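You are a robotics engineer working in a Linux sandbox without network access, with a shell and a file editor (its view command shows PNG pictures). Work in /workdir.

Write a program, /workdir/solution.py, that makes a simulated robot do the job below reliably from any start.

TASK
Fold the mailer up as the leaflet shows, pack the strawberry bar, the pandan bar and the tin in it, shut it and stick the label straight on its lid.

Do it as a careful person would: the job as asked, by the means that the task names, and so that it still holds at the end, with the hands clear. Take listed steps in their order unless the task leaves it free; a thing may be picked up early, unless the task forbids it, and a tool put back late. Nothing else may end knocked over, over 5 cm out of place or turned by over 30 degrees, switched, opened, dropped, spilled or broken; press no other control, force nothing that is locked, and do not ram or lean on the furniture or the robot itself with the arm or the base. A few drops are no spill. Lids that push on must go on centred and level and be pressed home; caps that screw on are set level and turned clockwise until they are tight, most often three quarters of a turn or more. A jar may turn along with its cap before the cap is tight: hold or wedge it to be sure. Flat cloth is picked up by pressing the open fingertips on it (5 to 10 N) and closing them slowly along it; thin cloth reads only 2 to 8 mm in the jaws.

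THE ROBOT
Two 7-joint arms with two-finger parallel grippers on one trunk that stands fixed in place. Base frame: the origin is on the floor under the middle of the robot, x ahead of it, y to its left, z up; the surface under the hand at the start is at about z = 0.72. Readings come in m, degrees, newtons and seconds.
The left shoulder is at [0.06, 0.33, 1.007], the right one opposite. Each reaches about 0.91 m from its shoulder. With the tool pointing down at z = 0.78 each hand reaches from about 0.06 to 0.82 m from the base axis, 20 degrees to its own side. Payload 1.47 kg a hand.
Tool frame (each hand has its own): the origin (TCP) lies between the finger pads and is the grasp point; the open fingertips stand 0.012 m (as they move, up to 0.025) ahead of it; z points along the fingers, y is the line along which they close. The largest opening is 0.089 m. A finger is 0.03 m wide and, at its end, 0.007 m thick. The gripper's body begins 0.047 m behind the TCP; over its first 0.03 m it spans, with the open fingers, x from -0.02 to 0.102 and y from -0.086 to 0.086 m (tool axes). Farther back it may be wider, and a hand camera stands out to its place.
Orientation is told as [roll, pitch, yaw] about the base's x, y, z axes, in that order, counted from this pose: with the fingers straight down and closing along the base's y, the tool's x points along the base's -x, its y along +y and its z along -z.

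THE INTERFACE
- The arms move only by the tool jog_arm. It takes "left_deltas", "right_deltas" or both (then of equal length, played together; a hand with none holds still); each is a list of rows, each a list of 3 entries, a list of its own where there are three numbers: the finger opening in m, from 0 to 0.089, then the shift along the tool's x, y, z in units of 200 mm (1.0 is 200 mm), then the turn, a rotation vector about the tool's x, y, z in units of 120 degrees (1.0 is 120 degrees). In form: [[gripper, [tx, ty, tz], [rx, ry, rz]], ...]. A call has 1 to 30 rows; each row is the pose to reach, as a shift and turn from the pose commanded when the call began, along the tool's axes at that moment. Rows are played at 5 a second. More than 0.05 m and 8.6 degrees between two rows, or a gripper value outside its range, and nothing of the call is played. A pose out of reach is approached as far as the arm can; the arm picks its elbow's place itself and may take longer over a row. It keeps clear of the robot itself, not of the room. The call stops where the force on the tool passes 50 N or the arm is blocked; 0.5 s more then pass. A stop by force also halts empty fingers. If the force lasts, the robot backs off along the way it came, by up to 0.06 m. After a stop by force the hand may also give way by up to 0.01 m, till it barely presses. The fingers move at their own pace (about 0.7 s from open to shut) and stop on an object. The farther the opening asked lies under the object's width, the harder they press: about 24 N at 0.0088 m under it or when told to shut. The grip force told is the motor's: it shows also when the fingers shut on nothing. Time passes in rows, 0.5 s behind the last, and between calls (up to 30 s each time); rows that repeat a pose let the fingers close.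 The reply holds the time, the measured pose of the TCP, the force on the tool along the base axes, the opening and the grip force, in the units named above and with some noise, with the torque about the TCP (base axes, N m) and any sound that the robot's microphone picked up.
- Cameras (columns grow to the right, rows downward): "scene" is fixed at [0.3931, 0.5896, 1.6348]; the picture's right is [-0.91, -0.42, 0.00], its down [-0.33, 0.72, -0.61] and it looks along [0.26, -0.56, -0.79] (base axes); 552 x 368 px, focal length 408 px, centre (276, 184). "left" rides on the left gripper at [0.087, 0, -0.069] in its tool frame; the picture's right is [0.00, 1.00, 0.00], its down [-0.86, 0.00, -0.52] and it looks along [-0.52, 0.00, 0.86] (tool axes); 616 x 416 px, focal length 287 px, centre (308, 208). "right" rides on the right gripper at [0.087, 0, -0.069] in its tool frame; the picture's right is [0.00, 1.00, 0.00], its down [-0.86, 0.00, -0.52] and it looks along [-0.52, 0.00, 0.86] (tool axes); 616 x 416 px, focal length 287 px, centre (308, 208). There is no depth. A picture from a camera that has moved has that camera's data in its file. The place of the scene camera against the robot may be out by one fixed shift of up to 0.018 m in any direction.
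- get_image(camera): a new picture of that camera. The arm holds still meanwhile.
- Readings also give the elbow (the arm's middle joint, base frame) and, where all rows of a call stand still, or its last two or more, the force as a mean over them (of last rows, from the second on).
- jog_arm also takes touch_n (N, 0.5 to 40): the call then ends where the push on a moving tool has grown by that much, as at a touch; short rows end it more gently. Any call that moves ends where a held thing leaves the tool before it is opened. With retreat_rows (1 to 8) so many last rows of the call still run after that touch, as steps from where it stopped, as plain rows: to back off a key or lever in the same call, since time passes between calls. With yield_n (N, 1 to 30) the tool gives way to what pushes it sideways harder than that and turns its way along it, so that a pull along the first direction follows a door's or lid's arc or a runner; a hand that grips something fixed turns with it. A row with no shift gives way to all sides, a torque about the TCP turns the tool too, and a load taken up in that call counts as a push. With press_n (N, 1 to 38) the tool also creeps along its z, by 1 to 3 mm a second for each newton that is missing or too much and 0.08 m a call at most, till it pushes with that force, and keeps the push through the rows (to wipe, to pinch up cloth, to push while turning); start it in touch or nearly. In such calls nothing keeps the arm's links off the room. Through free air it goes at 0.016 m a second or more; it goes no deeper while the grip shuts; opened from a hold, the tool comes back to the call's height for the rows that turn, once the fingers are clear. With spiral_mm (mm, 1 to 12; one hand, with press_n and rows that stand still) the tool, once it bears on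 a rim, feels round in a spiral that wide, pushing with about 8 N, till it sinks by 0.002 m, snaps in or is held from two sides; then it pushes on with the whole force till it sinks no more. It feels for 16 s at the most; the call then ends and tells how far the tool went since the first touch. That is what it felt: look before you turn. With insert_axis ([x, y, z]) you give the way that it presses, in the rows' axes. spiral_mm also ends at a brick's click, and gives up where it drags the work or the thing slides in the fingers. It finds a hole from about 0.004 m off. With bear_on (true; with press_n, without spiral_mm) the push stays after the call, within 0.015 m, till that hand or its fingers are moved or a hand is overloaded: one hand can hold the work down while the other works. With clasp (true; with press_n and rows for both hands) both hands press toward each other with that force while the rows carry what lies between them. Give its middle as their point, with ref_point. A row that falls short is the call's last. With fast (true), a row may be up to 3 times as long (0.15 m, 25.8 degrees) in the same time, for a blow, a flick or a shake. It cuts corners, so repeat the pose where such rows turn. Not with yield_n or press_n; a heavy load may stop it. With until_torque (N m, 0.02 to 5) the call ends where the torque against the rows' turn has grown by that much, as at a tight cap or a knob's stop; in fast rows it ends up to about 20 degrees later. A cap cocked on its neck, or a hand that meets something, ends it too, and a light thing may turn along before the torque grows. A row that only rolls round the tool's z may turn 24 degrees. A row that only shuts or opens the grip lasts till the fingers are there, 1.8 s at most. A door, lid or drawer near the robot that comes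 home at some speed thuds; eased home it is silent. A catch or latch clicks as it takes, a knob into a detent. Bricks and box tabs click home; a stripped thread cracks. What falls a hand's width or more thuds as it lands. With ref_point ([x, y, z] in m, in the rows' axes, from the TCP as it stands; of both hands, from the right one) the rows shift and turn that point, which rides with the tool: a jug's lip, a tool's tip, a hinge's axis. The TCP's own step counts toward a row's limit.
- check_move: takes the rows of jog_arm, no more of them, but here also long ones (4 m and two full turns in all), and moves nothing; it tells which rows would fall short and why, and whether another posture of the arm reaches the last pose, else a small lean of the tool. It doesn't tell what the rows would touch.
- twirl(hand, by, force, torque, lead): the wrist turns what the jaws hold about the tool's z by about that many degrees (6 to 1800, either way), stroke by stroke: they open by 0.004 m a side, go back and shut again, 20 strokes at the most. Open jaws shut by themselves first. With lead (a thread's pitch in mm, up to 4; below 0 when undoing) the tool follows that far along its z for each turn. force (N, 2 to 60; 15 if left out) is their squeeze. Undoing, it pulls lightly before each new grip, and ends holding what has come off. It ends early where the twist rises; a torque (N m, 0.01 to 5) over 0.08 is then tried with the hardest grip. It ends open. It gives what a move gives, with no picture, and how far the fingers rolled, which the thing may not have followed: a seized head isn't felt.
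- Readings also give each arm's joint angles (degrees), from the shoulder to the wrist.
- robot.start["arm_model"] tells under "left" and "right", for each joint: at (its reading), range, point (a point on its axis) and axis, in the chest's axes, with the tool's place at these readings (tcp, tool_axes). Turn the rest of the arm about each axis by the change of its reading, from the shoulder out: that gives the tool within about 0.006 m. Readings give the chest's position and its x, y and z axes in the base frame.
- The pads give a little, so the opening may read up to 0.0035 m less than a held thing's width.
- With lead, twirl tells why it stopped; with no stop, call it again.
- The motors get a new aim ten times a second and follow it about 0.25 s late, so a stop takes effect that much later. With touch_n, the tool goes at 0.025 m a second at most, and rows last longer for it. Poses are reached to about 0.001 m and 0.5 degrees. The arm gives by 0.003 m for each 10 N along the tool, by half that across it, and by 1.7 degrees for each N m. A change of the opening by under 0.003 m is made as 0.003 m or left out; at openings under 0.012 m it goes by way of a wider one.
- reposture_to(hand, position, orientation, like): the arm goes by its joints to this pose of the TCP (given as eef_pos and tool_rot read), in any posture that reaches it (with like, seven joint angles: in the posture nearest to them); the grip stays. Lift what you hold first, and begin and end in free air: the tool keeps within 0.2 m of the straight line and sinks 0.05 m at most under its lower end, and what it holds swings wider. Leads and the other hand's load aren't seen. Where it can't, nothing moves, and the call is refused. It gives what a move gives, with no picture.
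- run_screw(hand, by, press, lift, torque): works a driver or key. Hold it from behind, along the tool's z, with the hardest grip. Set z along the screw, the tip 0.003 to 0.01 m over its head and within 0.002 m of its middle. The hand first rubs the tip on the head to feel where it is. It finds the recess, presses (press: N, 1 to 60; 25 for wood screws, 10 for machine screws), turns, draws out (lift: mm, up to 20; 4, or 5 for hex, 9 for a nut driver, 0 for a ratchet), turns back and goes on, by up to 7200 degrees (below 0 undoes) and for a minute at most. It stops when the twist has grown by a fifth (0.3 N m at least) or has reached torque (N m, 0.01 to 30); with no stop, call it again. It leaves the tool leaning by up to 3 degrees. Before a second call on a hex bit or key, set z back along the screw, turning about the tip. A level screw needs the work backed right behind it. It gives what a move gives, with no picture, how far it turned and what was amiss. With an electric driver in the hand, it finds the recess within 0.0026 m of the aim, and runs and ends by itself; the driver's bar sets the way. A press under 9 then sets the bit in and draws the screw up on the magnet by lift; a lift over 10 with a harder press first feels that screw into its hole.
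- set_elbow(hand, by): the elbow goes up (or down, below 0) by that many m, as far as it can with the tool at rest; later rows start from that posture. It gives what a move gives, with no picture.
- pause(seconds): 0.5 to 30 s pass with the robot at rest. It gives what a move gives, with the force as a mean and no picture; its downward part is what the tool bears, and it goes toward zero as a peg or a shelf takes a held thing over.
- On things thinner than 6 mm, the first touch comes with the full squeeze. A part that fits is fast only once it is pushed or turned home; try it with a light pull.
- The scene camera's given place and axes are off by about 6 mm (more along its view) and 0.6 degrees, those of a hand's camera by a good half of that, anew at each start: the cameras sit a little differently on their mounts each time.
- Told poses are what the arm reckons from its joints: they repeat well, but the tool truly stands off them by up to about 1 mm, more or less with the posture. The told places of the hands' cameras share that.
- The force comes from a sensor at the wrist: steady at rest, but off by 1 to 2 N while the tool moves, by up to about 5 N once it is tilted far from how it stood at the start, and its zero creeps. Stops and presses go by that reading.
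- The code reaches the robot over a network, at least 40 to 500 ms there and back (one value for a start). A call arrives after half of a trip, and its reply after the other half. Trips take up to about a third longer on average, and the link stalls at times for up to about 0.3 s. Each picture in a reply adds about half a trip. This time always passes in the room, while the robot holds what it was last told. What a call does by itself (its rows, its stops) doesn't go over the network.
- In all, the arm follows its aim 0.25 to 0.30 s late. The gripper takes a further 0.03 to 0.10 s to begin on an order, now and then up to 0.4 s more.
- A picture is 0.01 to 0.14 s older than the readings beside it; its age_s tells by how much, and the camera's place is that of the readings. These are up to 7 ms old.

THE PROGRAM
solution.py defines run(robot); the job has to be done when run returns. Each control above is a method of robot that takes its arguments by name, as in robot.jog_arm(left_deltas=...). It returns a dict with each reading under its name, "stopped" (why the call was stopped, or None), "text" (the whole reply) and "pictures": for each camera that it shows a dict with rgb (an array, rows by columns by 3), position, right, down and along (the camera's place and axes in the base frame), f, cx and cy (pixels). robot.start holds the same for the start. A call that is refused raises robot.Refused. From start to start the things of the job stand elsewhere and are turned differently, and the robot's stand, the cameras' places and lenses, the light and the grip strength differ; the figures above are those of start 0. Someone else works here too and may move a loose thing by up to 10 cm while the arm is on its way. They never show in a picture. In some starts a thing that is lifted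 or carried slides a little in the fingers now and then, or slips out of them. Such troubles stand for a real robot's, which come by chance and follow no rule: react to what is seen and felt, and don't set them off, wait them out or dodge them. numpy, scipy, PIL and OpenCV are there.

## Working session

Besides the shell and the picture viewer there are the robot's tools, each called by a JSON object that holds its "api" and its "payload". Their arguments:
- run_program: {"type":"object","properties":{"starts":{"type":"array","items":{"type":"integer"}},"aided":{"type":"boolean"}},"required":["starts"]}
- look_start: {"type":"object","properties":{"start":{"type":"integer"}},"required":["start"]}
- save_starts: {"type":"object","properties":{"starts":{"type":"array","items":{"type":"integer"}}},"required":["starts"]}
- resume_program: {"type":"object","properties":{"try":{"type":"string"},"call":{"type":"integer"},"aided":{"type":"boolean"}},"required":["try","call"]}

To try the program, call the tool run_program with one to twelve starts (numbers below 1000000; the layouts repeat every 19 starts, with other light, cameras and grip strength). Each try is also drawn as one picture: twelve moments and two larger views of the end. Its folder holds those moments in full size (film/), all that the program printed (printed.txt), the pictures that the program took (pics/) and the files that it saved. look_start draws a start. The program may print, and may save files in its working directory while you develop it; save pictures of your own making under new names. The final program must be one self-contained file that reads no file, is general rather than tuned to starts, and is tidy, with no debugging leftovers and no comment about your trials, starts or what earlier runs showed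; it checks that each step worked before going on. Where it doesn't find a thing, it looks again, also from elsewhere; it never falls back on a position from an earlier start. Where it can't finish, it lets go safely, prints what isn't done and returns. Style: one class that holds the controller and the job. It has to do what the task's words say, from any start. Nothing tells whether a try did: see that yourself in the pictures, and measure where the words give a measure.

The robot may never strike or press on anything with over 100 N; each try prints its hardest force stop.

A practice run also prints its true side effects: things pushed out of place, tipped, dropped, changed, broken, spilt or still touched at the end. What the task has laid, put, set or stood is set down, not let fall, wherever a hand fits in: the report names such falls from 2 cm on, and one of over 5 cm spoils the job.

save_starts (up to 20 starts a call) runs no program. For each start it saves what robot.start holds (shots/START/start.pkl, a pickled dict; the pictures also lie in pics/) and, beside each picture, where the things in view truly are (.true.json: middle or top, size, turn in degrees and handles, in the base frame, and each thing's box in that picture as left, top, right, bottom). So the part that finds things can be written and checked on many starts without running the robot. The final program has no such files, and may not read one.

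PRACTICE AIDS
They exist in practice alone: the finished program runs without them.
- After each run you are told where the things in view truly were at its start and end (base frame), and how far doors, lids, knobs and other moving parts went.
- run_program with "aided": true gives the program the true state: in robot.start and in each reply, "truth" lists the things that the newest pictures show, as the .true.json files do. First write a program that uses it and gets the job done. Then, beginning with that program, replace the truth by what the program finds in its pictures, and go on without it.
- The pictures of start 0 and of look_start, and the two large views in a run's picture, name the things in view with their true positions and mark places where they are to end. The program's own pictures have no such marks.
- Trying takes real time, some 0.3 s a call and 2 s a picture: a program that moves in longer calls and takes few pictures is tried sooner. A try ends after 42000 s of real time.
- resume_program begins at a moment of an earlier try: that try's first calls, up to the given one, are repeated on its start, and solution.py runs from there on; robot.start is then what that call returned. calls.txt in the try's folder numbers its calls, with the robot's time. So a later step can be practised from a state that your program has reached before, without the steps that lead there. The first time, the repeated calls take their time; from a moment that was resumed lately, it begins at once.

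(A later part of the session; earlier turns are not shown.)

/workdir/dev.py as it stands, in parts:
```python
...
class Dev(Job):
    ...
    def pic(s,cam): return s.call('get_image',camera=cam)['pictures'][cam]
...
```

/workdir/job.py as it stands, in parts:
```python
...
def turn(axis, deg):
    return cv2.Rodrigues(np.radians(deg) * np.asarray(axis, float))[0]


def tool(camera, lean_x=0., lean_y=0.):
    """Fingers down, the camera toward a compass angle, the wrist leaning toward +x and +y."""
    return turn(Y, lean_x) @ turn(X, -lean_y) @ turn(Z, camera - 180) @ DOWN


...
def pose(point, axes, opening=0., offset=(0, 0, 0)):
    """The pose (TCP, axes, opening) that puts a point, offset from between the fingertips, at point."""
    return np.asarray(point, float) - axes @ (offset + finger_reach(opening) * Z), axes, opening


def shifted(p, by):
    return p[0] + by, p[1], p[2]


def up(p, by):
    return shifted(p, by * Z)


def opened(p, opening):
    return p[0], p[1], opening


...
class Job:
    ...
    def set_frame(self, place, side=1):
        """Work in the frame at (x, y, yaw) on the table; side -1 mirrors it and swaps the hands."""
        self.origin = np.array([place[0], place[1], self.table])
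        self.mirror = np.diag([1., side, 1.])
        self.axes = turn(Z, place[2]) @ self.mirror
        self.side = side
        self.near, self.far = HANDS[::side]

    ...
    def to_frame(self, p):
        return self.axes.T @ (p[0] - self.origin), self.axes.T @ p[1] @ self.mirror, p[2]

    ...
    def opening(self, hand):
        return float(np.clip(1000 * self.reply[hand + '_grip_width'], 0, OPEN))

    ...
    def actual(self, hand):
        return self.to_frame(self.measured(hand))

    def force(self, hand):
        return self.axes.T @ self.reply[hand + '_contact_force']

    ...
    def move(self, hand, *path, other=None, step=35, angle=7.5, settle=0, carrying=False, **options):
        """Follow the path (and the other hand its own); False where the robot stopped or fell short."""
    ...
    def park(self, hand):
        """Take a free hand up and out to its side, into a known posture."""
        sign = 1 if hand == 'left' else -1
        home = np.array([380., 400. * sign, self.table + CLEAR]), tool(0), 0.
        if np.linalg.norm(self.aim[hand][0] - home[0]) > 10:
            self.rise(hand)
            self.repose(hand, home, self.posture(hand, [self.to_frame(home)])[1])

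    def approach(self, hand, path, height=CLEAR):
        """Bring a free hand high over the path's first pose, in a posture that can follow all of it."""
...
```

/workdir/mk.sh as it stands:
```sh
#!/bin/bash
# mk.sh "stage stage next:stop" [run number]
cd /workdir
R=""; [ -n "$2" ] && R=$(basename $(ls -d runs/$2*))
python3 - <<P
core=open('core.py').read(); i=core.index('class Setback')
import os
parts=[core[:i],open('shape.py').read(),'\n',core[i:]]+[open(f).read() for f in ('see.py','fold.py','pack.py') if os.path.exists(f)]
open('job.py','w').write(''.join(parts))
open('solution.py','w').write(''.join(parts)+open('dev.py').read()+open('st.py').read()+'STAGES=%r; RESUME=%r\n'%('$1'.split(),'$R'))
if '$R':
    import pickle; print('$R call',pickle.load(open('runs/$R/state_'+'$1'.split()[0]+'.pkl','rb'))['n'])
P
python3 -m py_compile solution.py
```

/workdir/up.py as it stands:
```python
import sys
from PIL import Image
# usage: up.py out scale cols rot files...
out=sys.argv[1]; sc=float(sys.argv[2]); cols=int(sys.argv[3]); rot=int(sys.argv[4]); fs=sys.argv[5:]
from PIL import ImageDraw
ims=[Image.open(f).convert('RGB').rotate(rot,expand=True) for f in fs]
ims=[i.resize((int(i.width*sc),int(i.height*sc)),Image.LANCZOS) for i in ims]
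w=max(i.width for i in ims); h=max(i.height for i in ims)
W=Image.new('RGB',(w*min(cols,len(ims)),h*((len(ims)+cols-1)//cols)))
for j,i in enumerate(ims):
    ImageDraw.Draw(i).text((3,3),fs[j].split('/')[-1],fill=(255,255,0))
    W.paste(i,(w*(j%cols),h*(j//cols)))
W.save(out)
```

View /workdir/v/a.png

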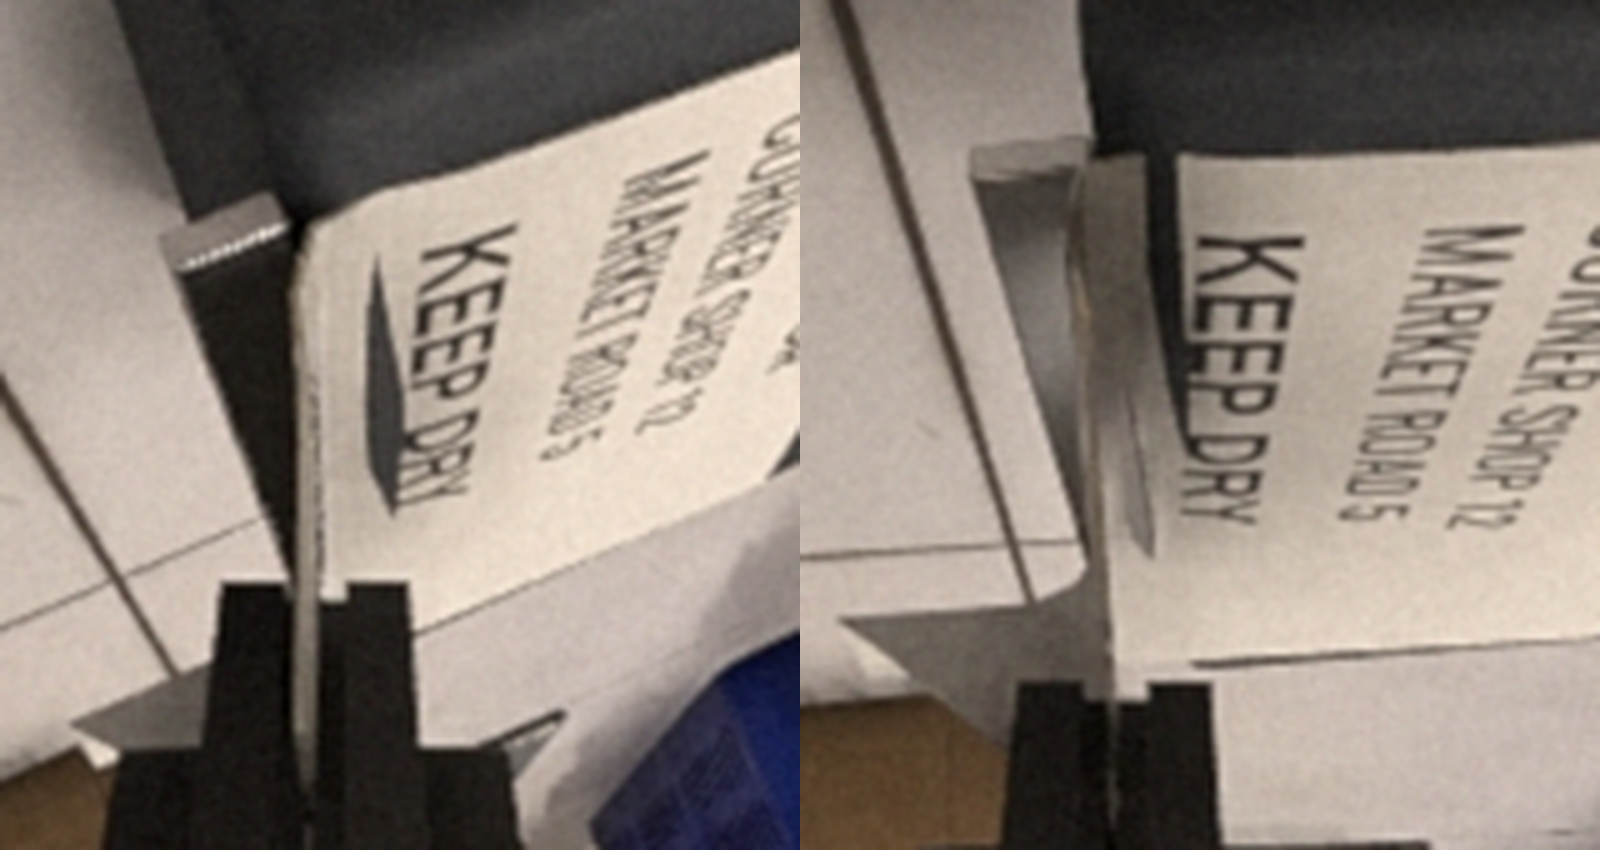

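```bash
cd /workdir && cat >> st.py <<'E'
def lab(c):
    t=c.T['label']; c.set_frame((1000*t['centre'][0],1000*t['centre'][1],(t['yaw']+180)%180-90))
def rep(c,tag,f0):
    t=c.T['label']; L=c.to_frame((1000*np.array(t['centre']),np.eye(3),0))[0]; fd=c.T.get('label feeder')
    a=c.actual('left')
    print(tag,'F',(c.force('left')-f0).round(1),'T',np.round(c.axes.T@c.reply['left_wrist_torque'],2),'g',round(c.opening('left'),1),'L',L.round(0),t['size'],t['yaw'],t['tilt'],t['foot_top_z'],fd and fd['centre'])
    return np.linalg.norm(c.force('left')-f0)
def st_xa(c):
    lab(c); c.park('right'); h='left'
    grip=pose([-29,10,76],turn(Z,-12)@tool(90,-89))
    def peel(a,out=0,g=0):
        rot=turn(Y,a); hinge=np.array([-15.3,0,75.5]); return hinge+rot@(grip[0]-hinge-out*X),rot@grip[1],g
    start=opened(shifted(grip,[-45,10,0]),20)
    c.approach(h,[start,grip,peel(60)])
    c.move(h,up(start,60),start,step=45); c.move(h,opened(grip,20),step=10,settle=2)
    c.pic('left'); f0=c.force(h)
    for d in ((0,0),(20,0),(45,0),(45,2),(45,4),(45,6),(45,9),(45,14),(45,30),(45,60),(45,100)):
        Job.move(c,h,peel(*d),step=5,angle=5,settle=2,carrying=True)
        if rep(c,d,f0)>11: break
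    c.pic('left')
E
./mk.sh "xa"
```

```text
(no output)
```

{"api": "run_program", "payload": {"starts": [8,5], "aided": true}}

```text
start 8: the program ran to its end; ended at 21 s after 13 calls; force stops 0; side effects: address is still touched; picture: runs/055_start8/film.png
truly, at the start (base frame, m): mailer middle [0.415, 0.062, 0.721], turned -90.0 degrees; strawberry bar middle [0.591, -0.286, 0.735], turned 170.0 degrees; mailer inside top [0.419, 0.062, 0.723], turned -90.0 degrees; pandan bar middle [0.58, -0.359, 0.735], turned 173.0 degrees; tin middle [0.479, -0.305, 0.738], turned 172.0 degrees; label middle [0.549, 0.342, 0.795], turned -88.0 degrees; mailer left back ear middle [0.508, 0.177, 0.721], turned to 0.0 degrees (shut 90.0, open 0.0); mailer left lid wing middle [0.601, 0.171, 0.721], turned to 0.0 degrees (shut 90.0, open 0.0); mailer back wall middle [0.509, 0.061, 0.721], turned to -0.0 degrees (shut 90.0, open 0.0); mailer left outer wall middle [0.415, 0.193, 0.721], turned to -0.0 degrees (shut 90.0, open 0.0); mailer left wall top middle [0.416, 0.234, 0.721], turned to 0.0 degrees (shut 90.0, open 0.0); mailer lid middle [0.601, 0.061, 0.721], turned to -0.0 degrees (shut 90.0, open 0.0); label feeder middle [0.586, 0.343, 0.757], turned -88.0 degrees; mailer left inner wall middle [0.416, 0.274, 0.721], turned to 0.0 degrees (shut 90.0, open 0.0); mailer left front ear middle [0.323, 0.178, 0.721], turned to -0.0 degrees (shut 90.0, open 0.0); mailer tuck flap middle [0.69, 0.06, 0.721], turned to -0.0 degrees (shut 90.0, open 0.0)
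truly, at the end (base frame, m): mailer middle [0.415, 0.062, 0.721], turned -90.0 degrees; strawberry bar middle [0.591, -0.286, 0.735], turned 170.0 degrees; pandan bar middle [0.58, -0.359, 0.735], turned 173.0 degrees; tin middle [0.479, -0.305, 0.738], turned 172.0 degrees; label middle [0.549, 0.341, 0.806], turned -88.0 degrees; label feeder middle [0.584, 0.343, 0.757], turned -88.0 degrees; mailer left inner wall middle [0.416, 0.274, 0.721], turned to 0.0 degrees (shut 90.0, open 0.0); mailer left wall top middle [0.416, 0.234, 0.721], turned to 0.0 degrees (shut 90.0, open 0.0); mailer left back ear middle [0.508, 0.177, 0.721], turned to 0.0 degrees (shut 90.0, open 0.0); mailer left outer wall middle [0.415, 0.193, 0.721], turned to -0.0 degrees (shut 90.0, open 0.0); mailer left lid wing middle [0.601, 0.171, 0.721], turned to 0.0 degrees (shut 90.0, open 0.0); mailer left front ear middle [0.323, 0.178, 0.721], turned to -0.0 degrees (shut 90.0, open 0.0); yellow t-shirt middle [0.671, 0.603, 0.752], its own corners (two of the hem, then the upper outer ends) [[0.675, 0.524, 0.721], [0.668, 0.596, 0.721], [0.769, 0.652, 0.721], [0.594, 0.548, 0.721]], the middle of its top edge [0.694, 0.687, 0.725], 21% lying open; mailer back wall middle [0.509, 0.061, 0.721], turned to -0.0 degrees (shut 90.0, open 0.0); mailer lid middle [0.601, 0.061, 0.721], turned to -0.0 degrees (shut 90.0, open 0.0); mailer leaflet middle [0.861, 0.314, 0.853], turned -99.0 degrees
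truly, parts that move: mailer left back ear turns from 90 (shut) to 0 (open) degrees: 0 at the start, 0 to 0 on the way, 0 at the end; mailer left lid wing turns from 90 (shut) to 0 (open) degrees: 0 at the start, 0 to 0 on the way, 0 at the end; mailer back wall turns from 90 (shut) to 0 (open) degrees: -0 at the start, -0 to -0 on the way, -0 at the end; mailer left outer wall turns from 90 (shut) to 0 (open) degrees: -0 at the start, -0 to -0 on the way, -0 at the end; mailer left wall top turns from 90 (shut) to 0 (open) degrees: 0 at the start, 0 to 0 on the way, 0 at the end; mailer lid turns from 90 (shut) to 0 (open) degrees: -0 at the start, -0 to -0 on the way, -0 at the end; mailer left inner wall turns from 90 (shut) to 0 (open) degrees: 0 at the start, 0 to 0 on the way, 0 at the end; mailer left front ear turns from 90 (shut) to 0 (open) degrees: -0 at the start, -0 to -0 on the way, -0 at the end
== xa @0 t=0
  ease left 1 [-15 -48   1 172 140  40 -57]
(0, 0) F [-0.4 -0.3  0.3] T [-0.07 -0.02 -0.25] g 0.4 L [ 0.  0. 75.] [0.1, 0.092, 0.0] -88.0 0 [0.794, 0.796] [0.586, 0.343, 0.757]
(20, 0) F [-2.1 -1.4 -0.1] T [-0.24  0.06 -0.41] g 0.4 L [ 1. -0. 81.] [0.1, 0.092, 0.0] -88.0 0 [0.794, 0.807] [0.586, 0.343, 0.757]
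(45, 0) F [-3.9 -1.4  1.3] T [-0.36  0.05 -0.22] g 0.4 L [ 1. -0. 86.] [0.1, 0.092, 0.0] -88.0 0 [0.794, 0.818] [0.586, 0.343, 0.757]
(45, 2) F [-0.7 -0.4 -2.4] T [-0.38  0.06 -0.23] g 0.4 L [ 1. -0. 86.] [0.1, 0.092, 0.0] -88.0 0 [0.794, 0.818] [0.586, 0.343, 0.757]
(45, 4) F [ 5.2  0.  -8.8] T [-0.18  0.08 -0.04] g 0.4 L [ 1. -0. 86.] [0.1, 0.092, 0.0] -88.0 0 [0.794, 0.818] [0.586, 0.343, 0.757]
(45, 6) F [  4.8  -0.1 -10.2] T [-0.24  0.16 -0.06] g 0.4 L [-0. -1. 86.] [0.1, 0.092, 0.0] -88.0 0 [0.794, 0.818] [0.584, 0.343, 0.757]

start 5: the program ran to its end; ended at 22 s after 13 calls; force stops 0; side effects: address is still touched; picture: runs/055_start5/film.png
truly, at the start (base frame, m): mailer middle [0.388, 0.1, 0.721], turned -88.0 degrees; strawberry bar middle [0.686, -0.116, 0.735], turned 180.0 degrees; mailer inside top [0.392, 0.1, 0.723], turned -88.0 degrees; pandan bar middle [0.688, -0.19, 0.735], turned -177.0 degrees; tin middle [0.579, -0.154, 0.738], turned -178.0 degrees; label middle [0.562, 0.351, 0.795], turned -107.0 degrees; mailer left back ear middle [0.478, 0.218, 0.721], turned to 0.0 degrees (shut 90.0, open 0.0); label feeder middle [0.597, 0.34, 0.757], turned -107.0 degrees; mailer left outer wall middle [0.385, 0.231, 0.721], turned to -0.0 degrees (shut 90.0, open 0.0); mailer left wall top middle [0.383, 0.272, 0.721], turned to 0.0 degrees (shut 90.0, open 0.0); mailer left lid wing middle [0.571, 0.216, 0.721], turned to 0.0 degrees (shut 90.0, open 0.0); mailer left inner wall middle [0.382, 0.312, 0.721], turned to 0.0 degrees (shut 90.0, open 0.0); mailer back wall middle [0.483, 0.103, 0.721], turned to -0.0 degrees (shut 90.0, open 0.0); mailer lid middle [0.575, 0.106, 0.721], turned to -0.0 degrees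 (shut 90.0, open 0.0); mailer left front ear middle [0.293, 0.213, 0.721], turned to -0.0 degrees (shut 90.0, open 0.0); mailer right inner wall middle [0.395, -0.112, 0.721], turned to 0.0 degrees (shut 90.0, open 0.0)
truly, at the end (base frame, m): mailer middle [0.388, 0.1, 0.721], turned -88.0 degrees; strawberry bar middle [0.686, -0.116, 0.735], turned 180.0 degrees; mailer inside top [0.392, 0.1, 0.723], turned -88.0 degrees; pandan bar middle [0.688, -0.19, 0.735], turned -177.0 degrees; tin middle [0.579, -0.154, 0.738], turned -178.0 degrees; label middle [0.559, 0.349, 0.806], turned -107.0 degrees; label feeder middle [0.595, 0.34, 0.757], turned -107.0 degrees; mailer left inner wall middle [0.382, 0.312, 0.721], turned to 0.0 degrees (shut 90.0, open 0.0); mailer left back ear middle [0.478, 0.218, 0.721], turned to 0.0 degrees (shut 90.0, open 0.0); mailer left lid wing middle [0.571, 0.216, 0.721], turned to 0.0 degrees (shut 90.0, open 0.0); mailer left wall top middle [0.383, 0.272, 0.721], turned to 0.0 degrees (shut 90.0, open 0.0); mailer left outer wall middle [0.385, 0.231, 0.721], turned to -0.0 degrees (shut 90.0, open 0.0); mailer lid middle [0.575, 0.106, 0.721], turned to -0.0 degrees (shut 90.0, open 0.0); mailer back wall middle [0.483, 0.103, 0.721], turned to -0.0 degrees (shut 90.0, open 0.0); mailer left front ear middle [0.293, 0.213, 0.721], turned to -0.0 degrees (shut 90.0, open 0.0); mailer tuck flap middle [0.663, 0.108, 0.721], turned to -0.0 degrees (shut 90.0, open 0.0)
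truly, parts that move: mailer left back ear turns from 90 (shut) to 0 (open) degrees: 0 at the start, 0 to 0 on the way, 0 at the end; mailer left outer wall turns from 90 (shut) to 0 (open) degrees: -0 at the start, -0 to -0 on the way, -0 at the end; mailer left wall top turns from 90 (shut) to 0 (open) degrees: 0 at the start, 0 to 0 on the way, 0 at the end; mailer left lid wing turns from 90 (shut) to 0 (open) degrees: 0 at the start, 0 to 0 on the way, 0 at the end; mailer left inner wall turns from 90 (shut) to 0 (open) degrees: 0 at the start, 0 to 0 on the way, 0 at the end; mailer back wall turns from 90 (shut) to 0 (open) degrees: -0 at the start, -0 to -0 on the way, -0 at the end; mailer lid turns from 90 (shut) to 0 (open) degrees: -0 at the start, -0 to -0 on the way, -0 at the end; mailer left front ear turns from 90 (shut) to 0 (open) degrees: -0 at the start, -0 to -0 on the way, -0 at the end
== xa @0 t=0
(0, 0) F [-0.2  0.   0.1] T [-0.05  0.11 -0.21] g 0.4 L [ 0.  0. 75.] [0.1, 0.092, 0.0] -107.0 0 [0.794, 0.796] [0.597, 0.34, 0.757]
(20, 0) F [-0.2  0.   0. ] T [-0.07  0.12 -0.19] g 0.4 L [ 0.  0. 80.] [0.1, 0.092, 0.0] -107.0 0 [0.794, 0.807] [0.597, 0.34, 0.757]
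(45, 0) F [-1.7  1.2 -0.1] T [-0.16  0.12 -0.22] g 0.4 L [ 0. -1. 86.] [0.1, 0.092, 0.0] -107.0 0 [0.794, 0.818] [0.597, 0.34, 0.757]
(45, 2) F [ 3.3  2.2 -4.4] T [-0.02  0.1  -0.08] g 0.4 L [ 0. -1. 86.] [0.1, 0.092, 0.0] -107.0 0 [0.794, 0.818] [0.597, 0.34, 0.757]
(45, 4) F [ 5.7  1.9 -8.3] T [-0.01  0.12 -0.03] g 0.4 L [-0. -2. 86.] [0.1, 0.092, 0.0] -107.0 0 [0.794, 0.818] [0.596, 0.34, 0.757]
(45, 6) F [ 6.1  1.3 -9.9] T [-0.07  0.18 -0.01] g 0.4 L [-1. -2. 86.] [0.1, 0.092, 0.0] -107.0 0 [0.794, 0.818] [0.595, 0.34, 0.757]
```

```bash
cd /workdir && cat >> st.py <<'E'
def trial(c,grip,moves,limit=11,pics=()):
    h='left'
    start=opened(shifted(grip,-45*grip[1][:,2]),20)
    c.approach(h,[start,grip,moves[-1][1]])
    bias=[]
    for tag,p in moves:
        if bias and np.allclose(p[1],last): bias.append(bias[-1]); continue
        c.move(h,up(p,110),step=45,settle=2); last=p[1]; bias.append((c.force(h),c.axes.T@c.reply['left_wrist_torque']))
    c.move(h,up(start,110),start,step=45); c.move(h,opened(grip,20),step=10,settle=2)
    for (tag,p),(f0,t0) in zip(moves,bias):
        Job.move(c,h,p,step=5,angle=4,settle=2,carrying=True)
        t=c.T['label']; L=c.to_frame((1000*np.array(t['centre']),np.eye(3),0))[0]; fd=c.T.get('label feeder'); f=c.force(h)-f0
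        a=c.actual(h); hinge=c.axes.T@c.reply['left_wrist_torque']-t0+np.cross((a[0]-[-15.3,0,75])/1000,f)
        print(tag,'F',f.round(1),'M',hinge.round(2),'g',round(c.opening(h),1),'L',L.round(0),t['yaw'],t['tilt'],t['foot_top_z'],fd and (fd['centre'],fd['yaw'],fd['tilt']))
        if tag in pics: c.pic('left')
        if np.linalg.norm(f)>limit: break
    c.pic('left')
def about(p,point,rot,by=(0,0,0)):
    point=np.array(point,float); return point+rot@(p[0]-point)+by,rot@p[1],p[2]
def st_xb(c):
    lab(c); c.park('right')
    grip=pose([-30,10,76],turn(Z,-20)@tool(90,-89)); H=[-15.3,0,75.5]
    k=round(c.origin[0])
    if k==549:
        moves=[(('yaw',a),about(grip,H,turn(Z,a))) for a in (0,-2,-4,-7,-10,-15,-20,-30)]
    elif k==562:
        moves=[(('roll',a),about(grip,[0,-50,75.5],turn(X,a))) for a in (0,1,2,3,5,8,12,20,30)]
    else:
        moves=[(('peel',a,o),about(shifted(grip,[-o,0,0]),H,turn(Y,a))) for a,o in ((0,0),(45,0),(90,0),(110,0),(125,0),(125,1),(125,2),(125,4),(125,6),(125,10),(125,20),(125,40))]
    trial(c,grip,moves,13)
E
./mk.sh "xb"
```

```text
(no output)
```

{"api": "run_program", "payload": {"starts": [8,5,7], "aided": true}}

```text
start 8: the program ran to its end; ended at 33 s after 22 calls; force stops 0; side effects: address feed is still touched; address is still touched; reader is still touched; picture: runs/056_start8/film.png
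truly, at the start (base frame, m): mailer middle [0.415, 0.062, 0.721], turned -90.0 degrees; strawberry bar middle [0.591, -0.286, 0.735], turned 170.0 degrees; mailer inside top [0.419, 0.062, 0.723], turned -90.0 degrees; pandan bar middle [0.58, -0.359, 0.735], turned 173.0 degrees; tin middle [0.479, -0.305, 0.738], turned 172.0 degrees; label middle [0.549, 0.342, 0.795], turned -88.0 degrees; mailer left back ear middle [0.508, 0.177, 0.721], turned to 0.0 degrees (shut 90.0, open 0.0); mailer left lid wing middle [0.601, 0.171, 0.721], turned to 0.0 degrees (shut 90.0, open 0.0); mailer back wall middle [0.509, 0.061, 0.721], turned to -0.0 degrees (shut 90.0, open 0.0); mailer left outer wall middle [0.415, 0.193, 0.721], turned to -0.0 degrees (shut 90.0, open 0.0); mailer left wall top middle [0.416, 0.234, 0.721], turned to 0.0 degrees (shut 90.0, open 0.0); mailer lid middle [0.601, 0.061, 0.721], turned to -0.0 degrees (shut 90.0, open 0.0); label feeder middle [0.586, 0.343, 0.757], turned -88.0 degrees; mailer left inner wall middle [0.416, 0.274, 0.721], turned to 0.0 degrees (shut 90.0, open 0.0); mailer left front ear middle [0.323, 0.178, 0.721], turned to -0.0 degrees (shut 90.0, open 0.0); mailer tuck flap middle [0.69, 0.06, 0.721], turned to -0.0 degrees (shut 90.0, open 0.0)
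truly, at the end (base frame, m): mailer middle [0.415, 0.062, 0.721], turned -90.0 degrees; tin middle [0.479, -0.305, 0.738], turned 172.0 degrees; label middle [0.554, 0.349, 0.795], turned -95.0 degrees; label feeder middle [0.591, 0.345, 0.757], turned -95.0 degrees; mailer left inner wall middle [0.416, 0.274, 0.721], turned to 0.0 degrees (shut 90.0, open 0.0); mailer left wall top middle [0.416, 0.234, 0.721], turned to 0.0 degrees (shut 90.0, open 0.0); mailer left back ear middle [0.508, 0.177, 0.721], turned to 0.0 degrees (shut 90.0, open 0.0); mailer left outer wall middle [0.415, 0.193, 0.721], turned to -0.0 degrees (shut 90.0, open 0.0); mailer left lid wing middle [0.601, 0.171, 0.721], turned to 0.0 degrees (shut 90.0, open 0.0); yellow t-shirt middle [0.671, 0.603, 0.752], its own corners (two of the hem, then the upper outer ends) [[0.675, 0.524, 0.721], [0.668, 0.596, 0.721], [0.769, 0.652, 0.721], [0.594, 0.548, 0.721]], the middle of its top edge [0.694, 0.687, 0.725], 21% lying open; mailer left front ear middle [0.323, 0.178, 0.721], turned to -0.0 degrees (shut 90.0, open 0.0); mailer back wall middle [0.509, 0.061, 0.721], turned to -0.0 degrees (shut 90.0, open 0.0); mailer lid middle [0.601, 0.061, 0.721], turned to -0.0 degrees (shut 90.0, open 0.0); mailer leaflet middle [0.861, 0.314, 0.853], turned -99.0 degrees; mailer front wall middle [0.321, 0.062, 0.721], turned to 0.0 degrees (shut 90.0, open 0.0); mailer tuck flap middle [0.69, 0.06, 0.721], turned to -0.0 degrees (shut 90.0, open 0.0)
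truly, parts that move: mailer left back ear turns from 90 (shut) to 0 (open) degrees: 0 at the start, 0 to 0 on the way, 0 at the end; mailer left lid wing turns from 90 (shut) to 0 (open) degrees: 0 at the start, 0 to 0 on the way, 0 at the end; mailer back wall turns from 90 (shut) to 0 (open) degrees: -0 at the start, -0 to -0 on the way, -0 at the end; mailer left outer wall turns from 90 (shut) to 0 (open) degrees: -0 at the start, -0 to -0 on the way, -0 at the end; mailer left wall top turns from 90 (shut) to 0 (open) degrees: 0 at the start, 0 to 0 on the way, 0 at the end; mailer lid turns from 90 (shut) to 0 (open) degrees: -0 at the start, -0 to -0 on the way, -0 at the end; mailer left inner wall turns from 90 (shut) to 0 (open) degrees: 0 at the start, 0 to 0 on the way, 0 at the end; mailer left front ear turns from 90 (shut) to 0 (open) degrees: -0 at the start, -0 to -0 on the way, -0 at the end
== xb @0 t=0
  ease left 5 [ 12 -50 -34 167 121  31 -65]
('yaw', 0) F [-0.2  0.  -0.1] M [-0.07 -0.01 -0.01] g 0.4 L [ 0.  0. 75.] -88.0 0 [0.794, 0.796] ([0.586, 0.343, 0.757], -88.0, 0)
('yaw', -2) F [-1.7 -2.7  0. ] M [-0.02  0.01  0.35] g 0.4 L [ 0.  0. 75.] -88.0 0 [0.794, 0.796] ([0.586, 0.343, 0.757], -88.0, 0)
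('yaw', -4) F [-1.7 -3.1  0. ] M [-0.03 -0.01  0.32] g 0.4 L [ 0.  0. 75.] -88.0 0 [0.794, 0.796] ([0.586, 0.343, 0.757], -88.0, 0)
('yaw', -7) F [-5.  -4.6  0.6] M [ 0.01 -0.02  0.43] g 0.4 L [ 0.  0. 75.] -88.0 0 [0.794, 0.796] ([0.586, 0.343, 0.757], -88.0, 0)
('yaw', -10) F [-5.7 -5.4  1.5] M [ 0.01 -0.02  0.42] g 0.4 L [ 0.  0. 75.] -88.0 0 [0.794, 0.796] ([0.586, 0.343, 0.757], -88.0, 0)
('yaw', -15) F [-7.9 -5.   1.8] M [ 0.03 -0.05  0.51] g 0.4 L [ 0.  1. 75.] -89.0 0 [0.794, 0.796] ([0.586, 0.344, 0.757], -89.0, 0)
('yaw', -20) F [-6.3 -1.5  0.8] M [-0.02 -0.    0.5 ] g 0.4 L [ 2.  4. 75.] -91.0 0 [0.794, 0.796] ([0.588, 0.345, 0.757], -91.0, 0)
  !21 the left wrist leant on something, up to 9 N
('yaw', -30) F [-4.7  4.4  0. ] M [-0.07  0.01  0.42] g 0.4 L [ 5.  7. 75.] -95.0 0 [0.794, 0.796] ([0.591, 0.345, 0.757], -95.0, 0)

start 5: the program ran to its end; ended at 32 s after 21 calls; force stops 0; side effects: address is still touched; picture: runs/056_start5/film.png
truly, at the start (base frame, m): mailer middle [0.388, 0.1, 0.721], turned -88.0 degrees; strawberry bar middle [0.686, -0.116, 0.735], turned 180.0 degrees; mailer inside top [0.392, 0.1, 0.723], turned -88.0 degrees; pandan bar middle [0.688, -0.19, 0.735], turned -177.0 degrees; tin middle [0.579, -0.154, 0.738], turned -178.0 degrees; label middle [0.562, 0.351, 0.795], turned -107.0 degrees; mailer left back ear middle [0.478, 0.218, 0.721], turned to 0.0 degrees (shut 90.0, open 0.0); label feeder middle [0.597, 0.34, 0.757], turned -107.0 degrees; mailer left outer wall middle [0.385, 0.231, 0.721], turned to -0.0 degrees (shut 90.0, open 0.0); mailer left wall top middle [0.383, 0.272, 0.721], turned to 0.0 degrees (shut 90.0, open 0.0); mailer left lid wing middle [0.571, 0.216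, 0.721], turned to 0.0 degrees (shut 90.0, open 0.0); mailer left inner wall middle [0.382, 0.312, 0.721], turned to 0.0 degrees (shut 90.0, open 0.0); mailer back wall middle [0.483, 0.103, 0.721], turned to -0.0 degrees (shut 90.0, open 0.0); mailer lid middle [0.575, 0.106, 0.721], turned to -0.0 degrees (shut 90.0, open 0.0); mailer left front ear middle [0.293, 0.213, 0.721], turned to -0.0 degrees (shut 90.0, open 0.0); mailer right inner wall middle [0.395, -0.112, 0.721], turned to 0.0 degrees (shut 90.0, open 0.0)
truly, at the end (base frame, m): mailer middle [0.388, 0.1, 0.721], turned -88.0 degrees; strawberry bar middle [0.686, -0.116, 0.735], turned 180.0 degrees; mailer inside top [0.392, 0.1, 0.723], turned -88.0 degrees; pandan bar middle [0.688, -0.19, 0.735], turned -177.0 degrees; tin middle [0.579, -0.154, 0.738], turned -178.0 degrees; label middle [0.563, 0.349, 0.802], turned -107.0 degrees; label feeder middle [0.597, 0.339, 0.76], turned -107.0 degrees; mailer left inner wall middle [0.382, 0.312, 0.721], turned to 0.0 degrees (shut 90.0, open 0.0); mailer left back ear middle [0.478, 0.218, 0.721], turned to 0.0 degrees (shut 90.0, open 0.0); mailer left wall top middle [0.383, 0.272, 0.721], turned to 0.0 degrees (shut 90.0, open 0.0); mailer left lid wing middle [0.571, 0.216, 0.721], turned to 0.0 degrees (shut 90.0, open 0.0); mailer left outer wall middle [0.385, 0.231, 0.721], turned to -0.0 degrees (shut 90.0, open 0.0); mailer back wall middle [0.483, 0.103, 0.721], turned to -0.0 degrees (shut 90.0, open 0.0); mailer left front ear middle [0.293, 0.213, 0.721], turned to -0.0 degrees (shut 90.0, open 0.0); mailer lid middle [0.575, 0.106, 0.721], turned to -0.0 degrees (shut 90.0, open 0.0); yellow t-shirt middle [0.671, 0.653, 0.752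], its own corners (two of the hem, then the upper outer ends) [[0.675, 0.574, 0.721], [0.668, 0.646, 0.721], [0.769, 0.702, 0.721], [0.594, 0.598, 0.721]], the middle of its top edge [0.694, 0.737, 0.725], 21% lying open
truly, parts that move: mailer left back ear turns from 90 (shut) to 0 (open) degrees: 0 at the start, 0 to 0 on the way, 0 at the end; mailer left outer wall turns from 90 (shut) to 0 (open) degrees: -0 at the start, -0 to -0 on the way, -0 at the end; mailer left wall top turns from 90 (shut) to 0 (open) degrees: 0 at the start, 0 to 0 on the way, 0 at the end; mailer left lid wing turns from 90 (shut) to 0 (open) degrees: 0 at the start, 0 to 0 on the way, 0 at the end; mailer left inner wall turns from 90 (shut) to 0 (open) degrees: 0 at the start, 0 to 0 on the way, 0 at the end; mailer back wall turns from 90 (shut) to 0 (open) degrees: -0 at the start, -0 to -0 on the way, -0 at the end; mailer lid turns from 90 (shut) to 0 (open) degrees: -0 at the start, -0 to -0 on the way, -0 at the end; mailer left front ear turns from 90 (shut) to 0 (open) degrees: -0 at the start, -0 to -0 on the way, -0 at the end
== xb @0 t=0
('roll', 0) F [-0.4  0.5  0.2] M [-0.05  0.08 -0.2 ] g 0.4 L [ 0.  0. 75.] -107.0 0 [0.794, 0.796] ([0.597, 0.34, 0.757], -107.0, 0)
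('roll', 1) F [ 1.2  0.8 -3. ] M [-0.32  0.05  0.1 ] g 0.8 L [ 0.  0. 75.] -107.0 0 [0.794, 0.797] ([0.597, 0.34, 0.757], -107.0, 0)
('roll', 2) F [ 0.3  0.3 -6.2] M [-0.51  0.03  0.04] g 0.8 L [ 0.  0. 76.] -107.0 0 [0.794, 0.798] ([0.597, 0.34, 0.757], -107.0, 0)
('roll', 3) F [  0.7  -0.1 -10.1] M [-0.54  0.01  0.02] g 1.5 L [ 0.  0. 77.] -107.0 0 [0.795, 0.799] ([0.597, 0.34, 0.758], -107.0, 0)
('roll', 5) F [  1.3  -1.  -11.8] M [-0.57  0.01  0.08] g 2.1 L [ 0. -1. 79.] -107.0 1 [0.796, 0.802] ([0.597, 0.34, 0.758], -107.0, 1)
('roll', 8) F [  3.8  -0.9 -13.1] M [-0.6   0.06 -0.08] g 3.2 L [ 2. -2. 82.] -107.0 2 [0.797, 0.807] ([0.597, 0.339, 0.76], -107.0, 2)

start 7: the program ran to its end; ended at 49 s after 24 calls; force stops 0; side effects: address is still touched; picture: runs/056_start7/film.png
truly, at the start (base frame, m): mailer middle [0.419, 0.091, 0.721], turned -111.0 degrees; strawberry bar middle [0.591, -0.273, 0.735], turned 83.0 degrees; mailer inside top [0.423, 0.09, 0.723], turned -111.0 degrees; pandan bar middle [0.517, -0.266, 0.735], turned 86.0 degrees; tin middle [0.566, -0.162, 0.738], turned 85.0 degrees; label middle [0.564, 0.363, 0.795], turned -74.0 degrees; mailer left wall top middle [0.481, 0.251, 0.721], turned to 0.0 degrees (shut 90.0, open 0.0); mailer left outer wall middle [0.467, 0.213, 0.721], turned to -0.0 degrees (shut 90.0, open 0.0); mailer left inner wall middle [0.496, 0.289, 0.721], turned to 0.0 degrees (shut 90.0, open 0.0); mailer left back ear middle [0.547, 0.165, 0.721], turned to 0.0 degrees (shut 90.0, open 0.0); mailer left front ear middle [0.375, 0.232, 0.721], turned to -0.0 degrees (shut 90.0, open 0.0); sample board middle [0.565, -0.231, 0.723], turned 85.0 degrees; label feeder middle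 [0.599, 0.373, 0.757], turned -74.0 degrees; near empty carton flap middle [0.779, -0.085, 1.004], turned to 212.0 degrees (shut 0.0, open 190.0); mailer back wall middle [0.507, 0.057, 0.721], turned to -0.0 degrees (shut 90.0, open 0.0); mailer front wall middle [0.332, 0.125, 0.721], turned to 0.0 degrees (shut 90.0, open 0.0)
truly, at the end (base frame, m): mailer middle [0.419, 0.091, 0.721], turned -111.0 degrees; mailer inside top [0.423, 0.09, 0.723], turned -111.0 degrees; pandan bar middle [0.517, -0.266, 0.735], turned 86.0 degrees; label middle [0.596, 0.37, 0.828], turned -74.0 degrees; label feeder middle [0.611, 0.377, 0.772], turned -74.0 degrees; mailer left inner wall middle [0.496, 0.289, 0.721], turned to 0.0 degrees (shut 90.0, open 0.0); mailer left wall top middle [0.481, 0.251, 0.721], turned to 0.0 degrees (shut 90.0, open 0.0); mailer leaflet middle [0.824, 0.32, 0.853], turned -85.0 degrees; mailer left outer wall middle [0.467, 0.213, 0.721], turned to -0.0 degrees (shut 90.0, open 0.0); mailer left back ear middle [0.547, 0.165, 0.721], turned to 0.0 degrees (shut 90.0, open 0.0); mailer left front ear middle [0.375, 0.232, 0.721], turned to -0.0 degrees (shut 90.0, open 0.0); mailer left lid wing middle [0.632, 0.126, 0.721], turned to 0.0 degrees (shut 90.0, open 0.0); mailer back wall middle [0.507, 0.057, 0.721], turned to -0.0 degrees (shut 90.0, open 0.0); mailer lid middle [0.593, 0.024, 0.721], turned to -0.0 degrees (shut 90.0, open 0.0); mailer front wall middle [0.332, 0.125, 0.721], turned to 0.0 degrees (shut 90.0, open 0.0); sample board middle [0.565, -0.231, 0.723], turned 85.0 degrees
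truly, parts that move: mailer left wall top turns from 90 (shut) to 0 (open) degrees: 0 at the start, 0 to 0 on the way, 0 at the end; mailer left outer wall turns from 90 (shut) to 0 (open) degrees: -0 at the start, -0 to -0 on the way, -0 at the end; mailer left inner wall turns from 90 (shut) to 0 (open) degrees: 0 at the start, 0 to 0 on the way, 0 at the end; mailer left back ear turns from 90 (shut) to 0 (open) degrees: 0 at the start, 0 to 0 on the way, 0 at the end; mailer left front ear turns from 90 (shut) to 0 (open) degrees: -0 at the start, -0 to -0 on the way, -0 at the end; near empty carton flap turns from 0 (shut) to 190 (open) degrees: 212 at the start, 212 to 212 on the way, 212 at the end; mailer back wall turns from 90 (shut) to 0 (open) degrees: -0 at the start, -0 to -0 on the way, -0 at the end; mailer front wall turns from 90 (shut) to 0 (open) degrees: 0 at the start, 0 to 0 on the way, 0 at the end
== xb @0 t=0
  ease left 4 [-13 -44   2 169 154  37 -67]
('peel', 0, 0) F [0.2 0.4 0. ] M [-0.06  0.13 -0.16] g 0.4 L [ 0.  0. 76.] -74.0 0 [0.794, 0.797] ([0.599, 0.373, 0.757], -74.0, 0)
('peel', 45, 0) F [-2.2  0.5 -2.2] M [-0.23  0.03 -0.01] g 0.4 L [ 4. -1. 86.] -74.0 0 [0.794, 0.818] ([0.599, 0.373, 0.757], -74.0, 0)
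('peel', 90, 0) F [-3.7 -0.2 -1.1] M [ 0.03 -0.04  0.17] g 0.4 L [ 9. -2. 90.] -74.0 0 [0.794, 0.827] ([0.599, 0.373, 0.757], -74.0, 0)
('peel', 110, 0) F [-4.1 -0.8  1. ] M [ 0.07 -0.03  0.19] g 0.4 L [ 9. -2. 89.] -74.0 0 [0.794, 0.825] ([0.599, 0.373, 0.757], -74.0, 0)
('peel', 125, 0) F [-3.5 -0.5  1.6] M [ 0.19 -0.    0.16] g 0.4 L [ 9. -2. 88.] -74.0 0 [0.794, 0.821] ([0.599, 0.373, 0.757], -74.0, 0)
('peel', 125, 1) F [-4.1  0.5 -0.2] M [-0.05 -0.03  0.23] g 0.4 L [ 9. -2. 87.] -74.0 0 [0.794, 0.821] ([0.599, 0.373, 0.757], -74.0, 0)
('peel', 125, 2) F [-3.8 -0.3 -0.1] M [0.09 0.03 0.14] g 0.4 L [ 9. -2. 88.] -74.0 0 [0.794, 0.821] ([0.599, 0.373, 0.757], -74.0, 0)
('peel', 125, 4) F [-5.  -0.2 -3.3] M [ 0.12 -0.03  0.09] g 0.4 L [ 9. -2. 88.] -74.0 0 [0.794, 0.821] ([0.599, 0.373, 0.757], -74.0, 0)
('peel', 125, 6) F [-6.1 -0.4 -4.8] M [ 0.05 -0.03  0.15] g 0.4 L [ 9. -2. 88.] -74.0 0 [0.794, 0.821] ([0.599, 0.373, 0.757], -74.0, 0)
('peel', 125, 10) F [-6.5 -0.5 -6.1] M [ 0.12 -0.01  0.08] g 0.4 L [11. -2. 90.] -74.0 1 [0.796, 0.824] ([0.6, 0.374, 0.759], -74.0, 1)
('peel', 125, 20) F [-5.9 -0.3 -6.4] M [ 0.07 -0.01  0.1 ] g 0.4 L [17. -3. 96.] -74.0 6 [0.8, 0.832] ([0.603, 0.375, 0.763], -74.0, 6)
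('peel', 125, 40) F [  3.1  -0.7 -14.5] M [-0.22  0.48 -0.11] g 0.9 L [ 33.  -2. 108.] -74.0 16 [0.806, 0.849] ([0.611, 0.377, 0.772], -74.0, 16)
```

View /workdir/runs/056_start8/film.png

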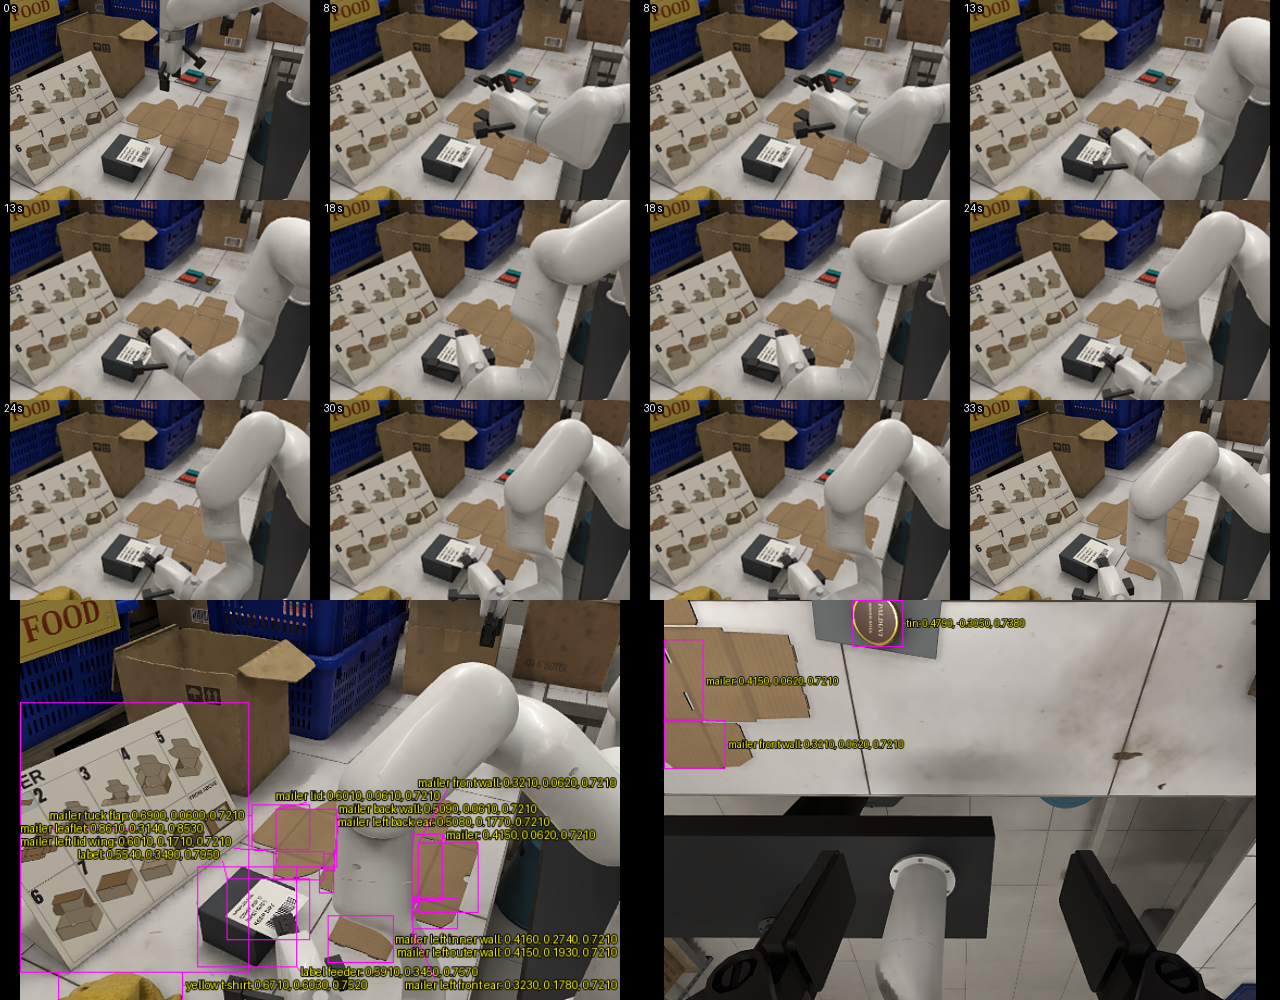

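```bash
cd /workdir && ls runs/056*/pics runs/055*/pics; python3 up.py v/a.png 1.5 2 0 $(ls runs/056_start7/pics/*left.png | tail -1) $(ls runs/056_start5/pics/*left.png | tail -1) $(ls runs/055_start5/pics/*left.png | tail -2)
```

```text
runs/055_start5/pics:
000_left.json
000_left.png
000_right.json
000_right.png
000_scene.json
000_scene.png
007_left.json
007_left.png
016_left.json
016_left.png

runs/055_start8/pics:
000_left.json
000_left.png
000_right.json
000_right.png
000_scene.json
000_scene.png
007_left.json
007_left.png
016_left.json
016_left.png

runs/056_start5/pics:
000_left.json
000_left.png
000_right.json
000_right.png
000_scene.json
000_scene.png
026_left.json
026_left.png

runs/056_start7/pics:
000_left.json
000_left.png
000_right.json
000_right.png
000_scene.json
000_scene.png
032_left.json
032_left.png

runs/056_start8/pics:
000_left.json
000_left.png
000_right.json
000_right.png
000_scene.json
000_scene.png
027_left.json
027_left.png
```

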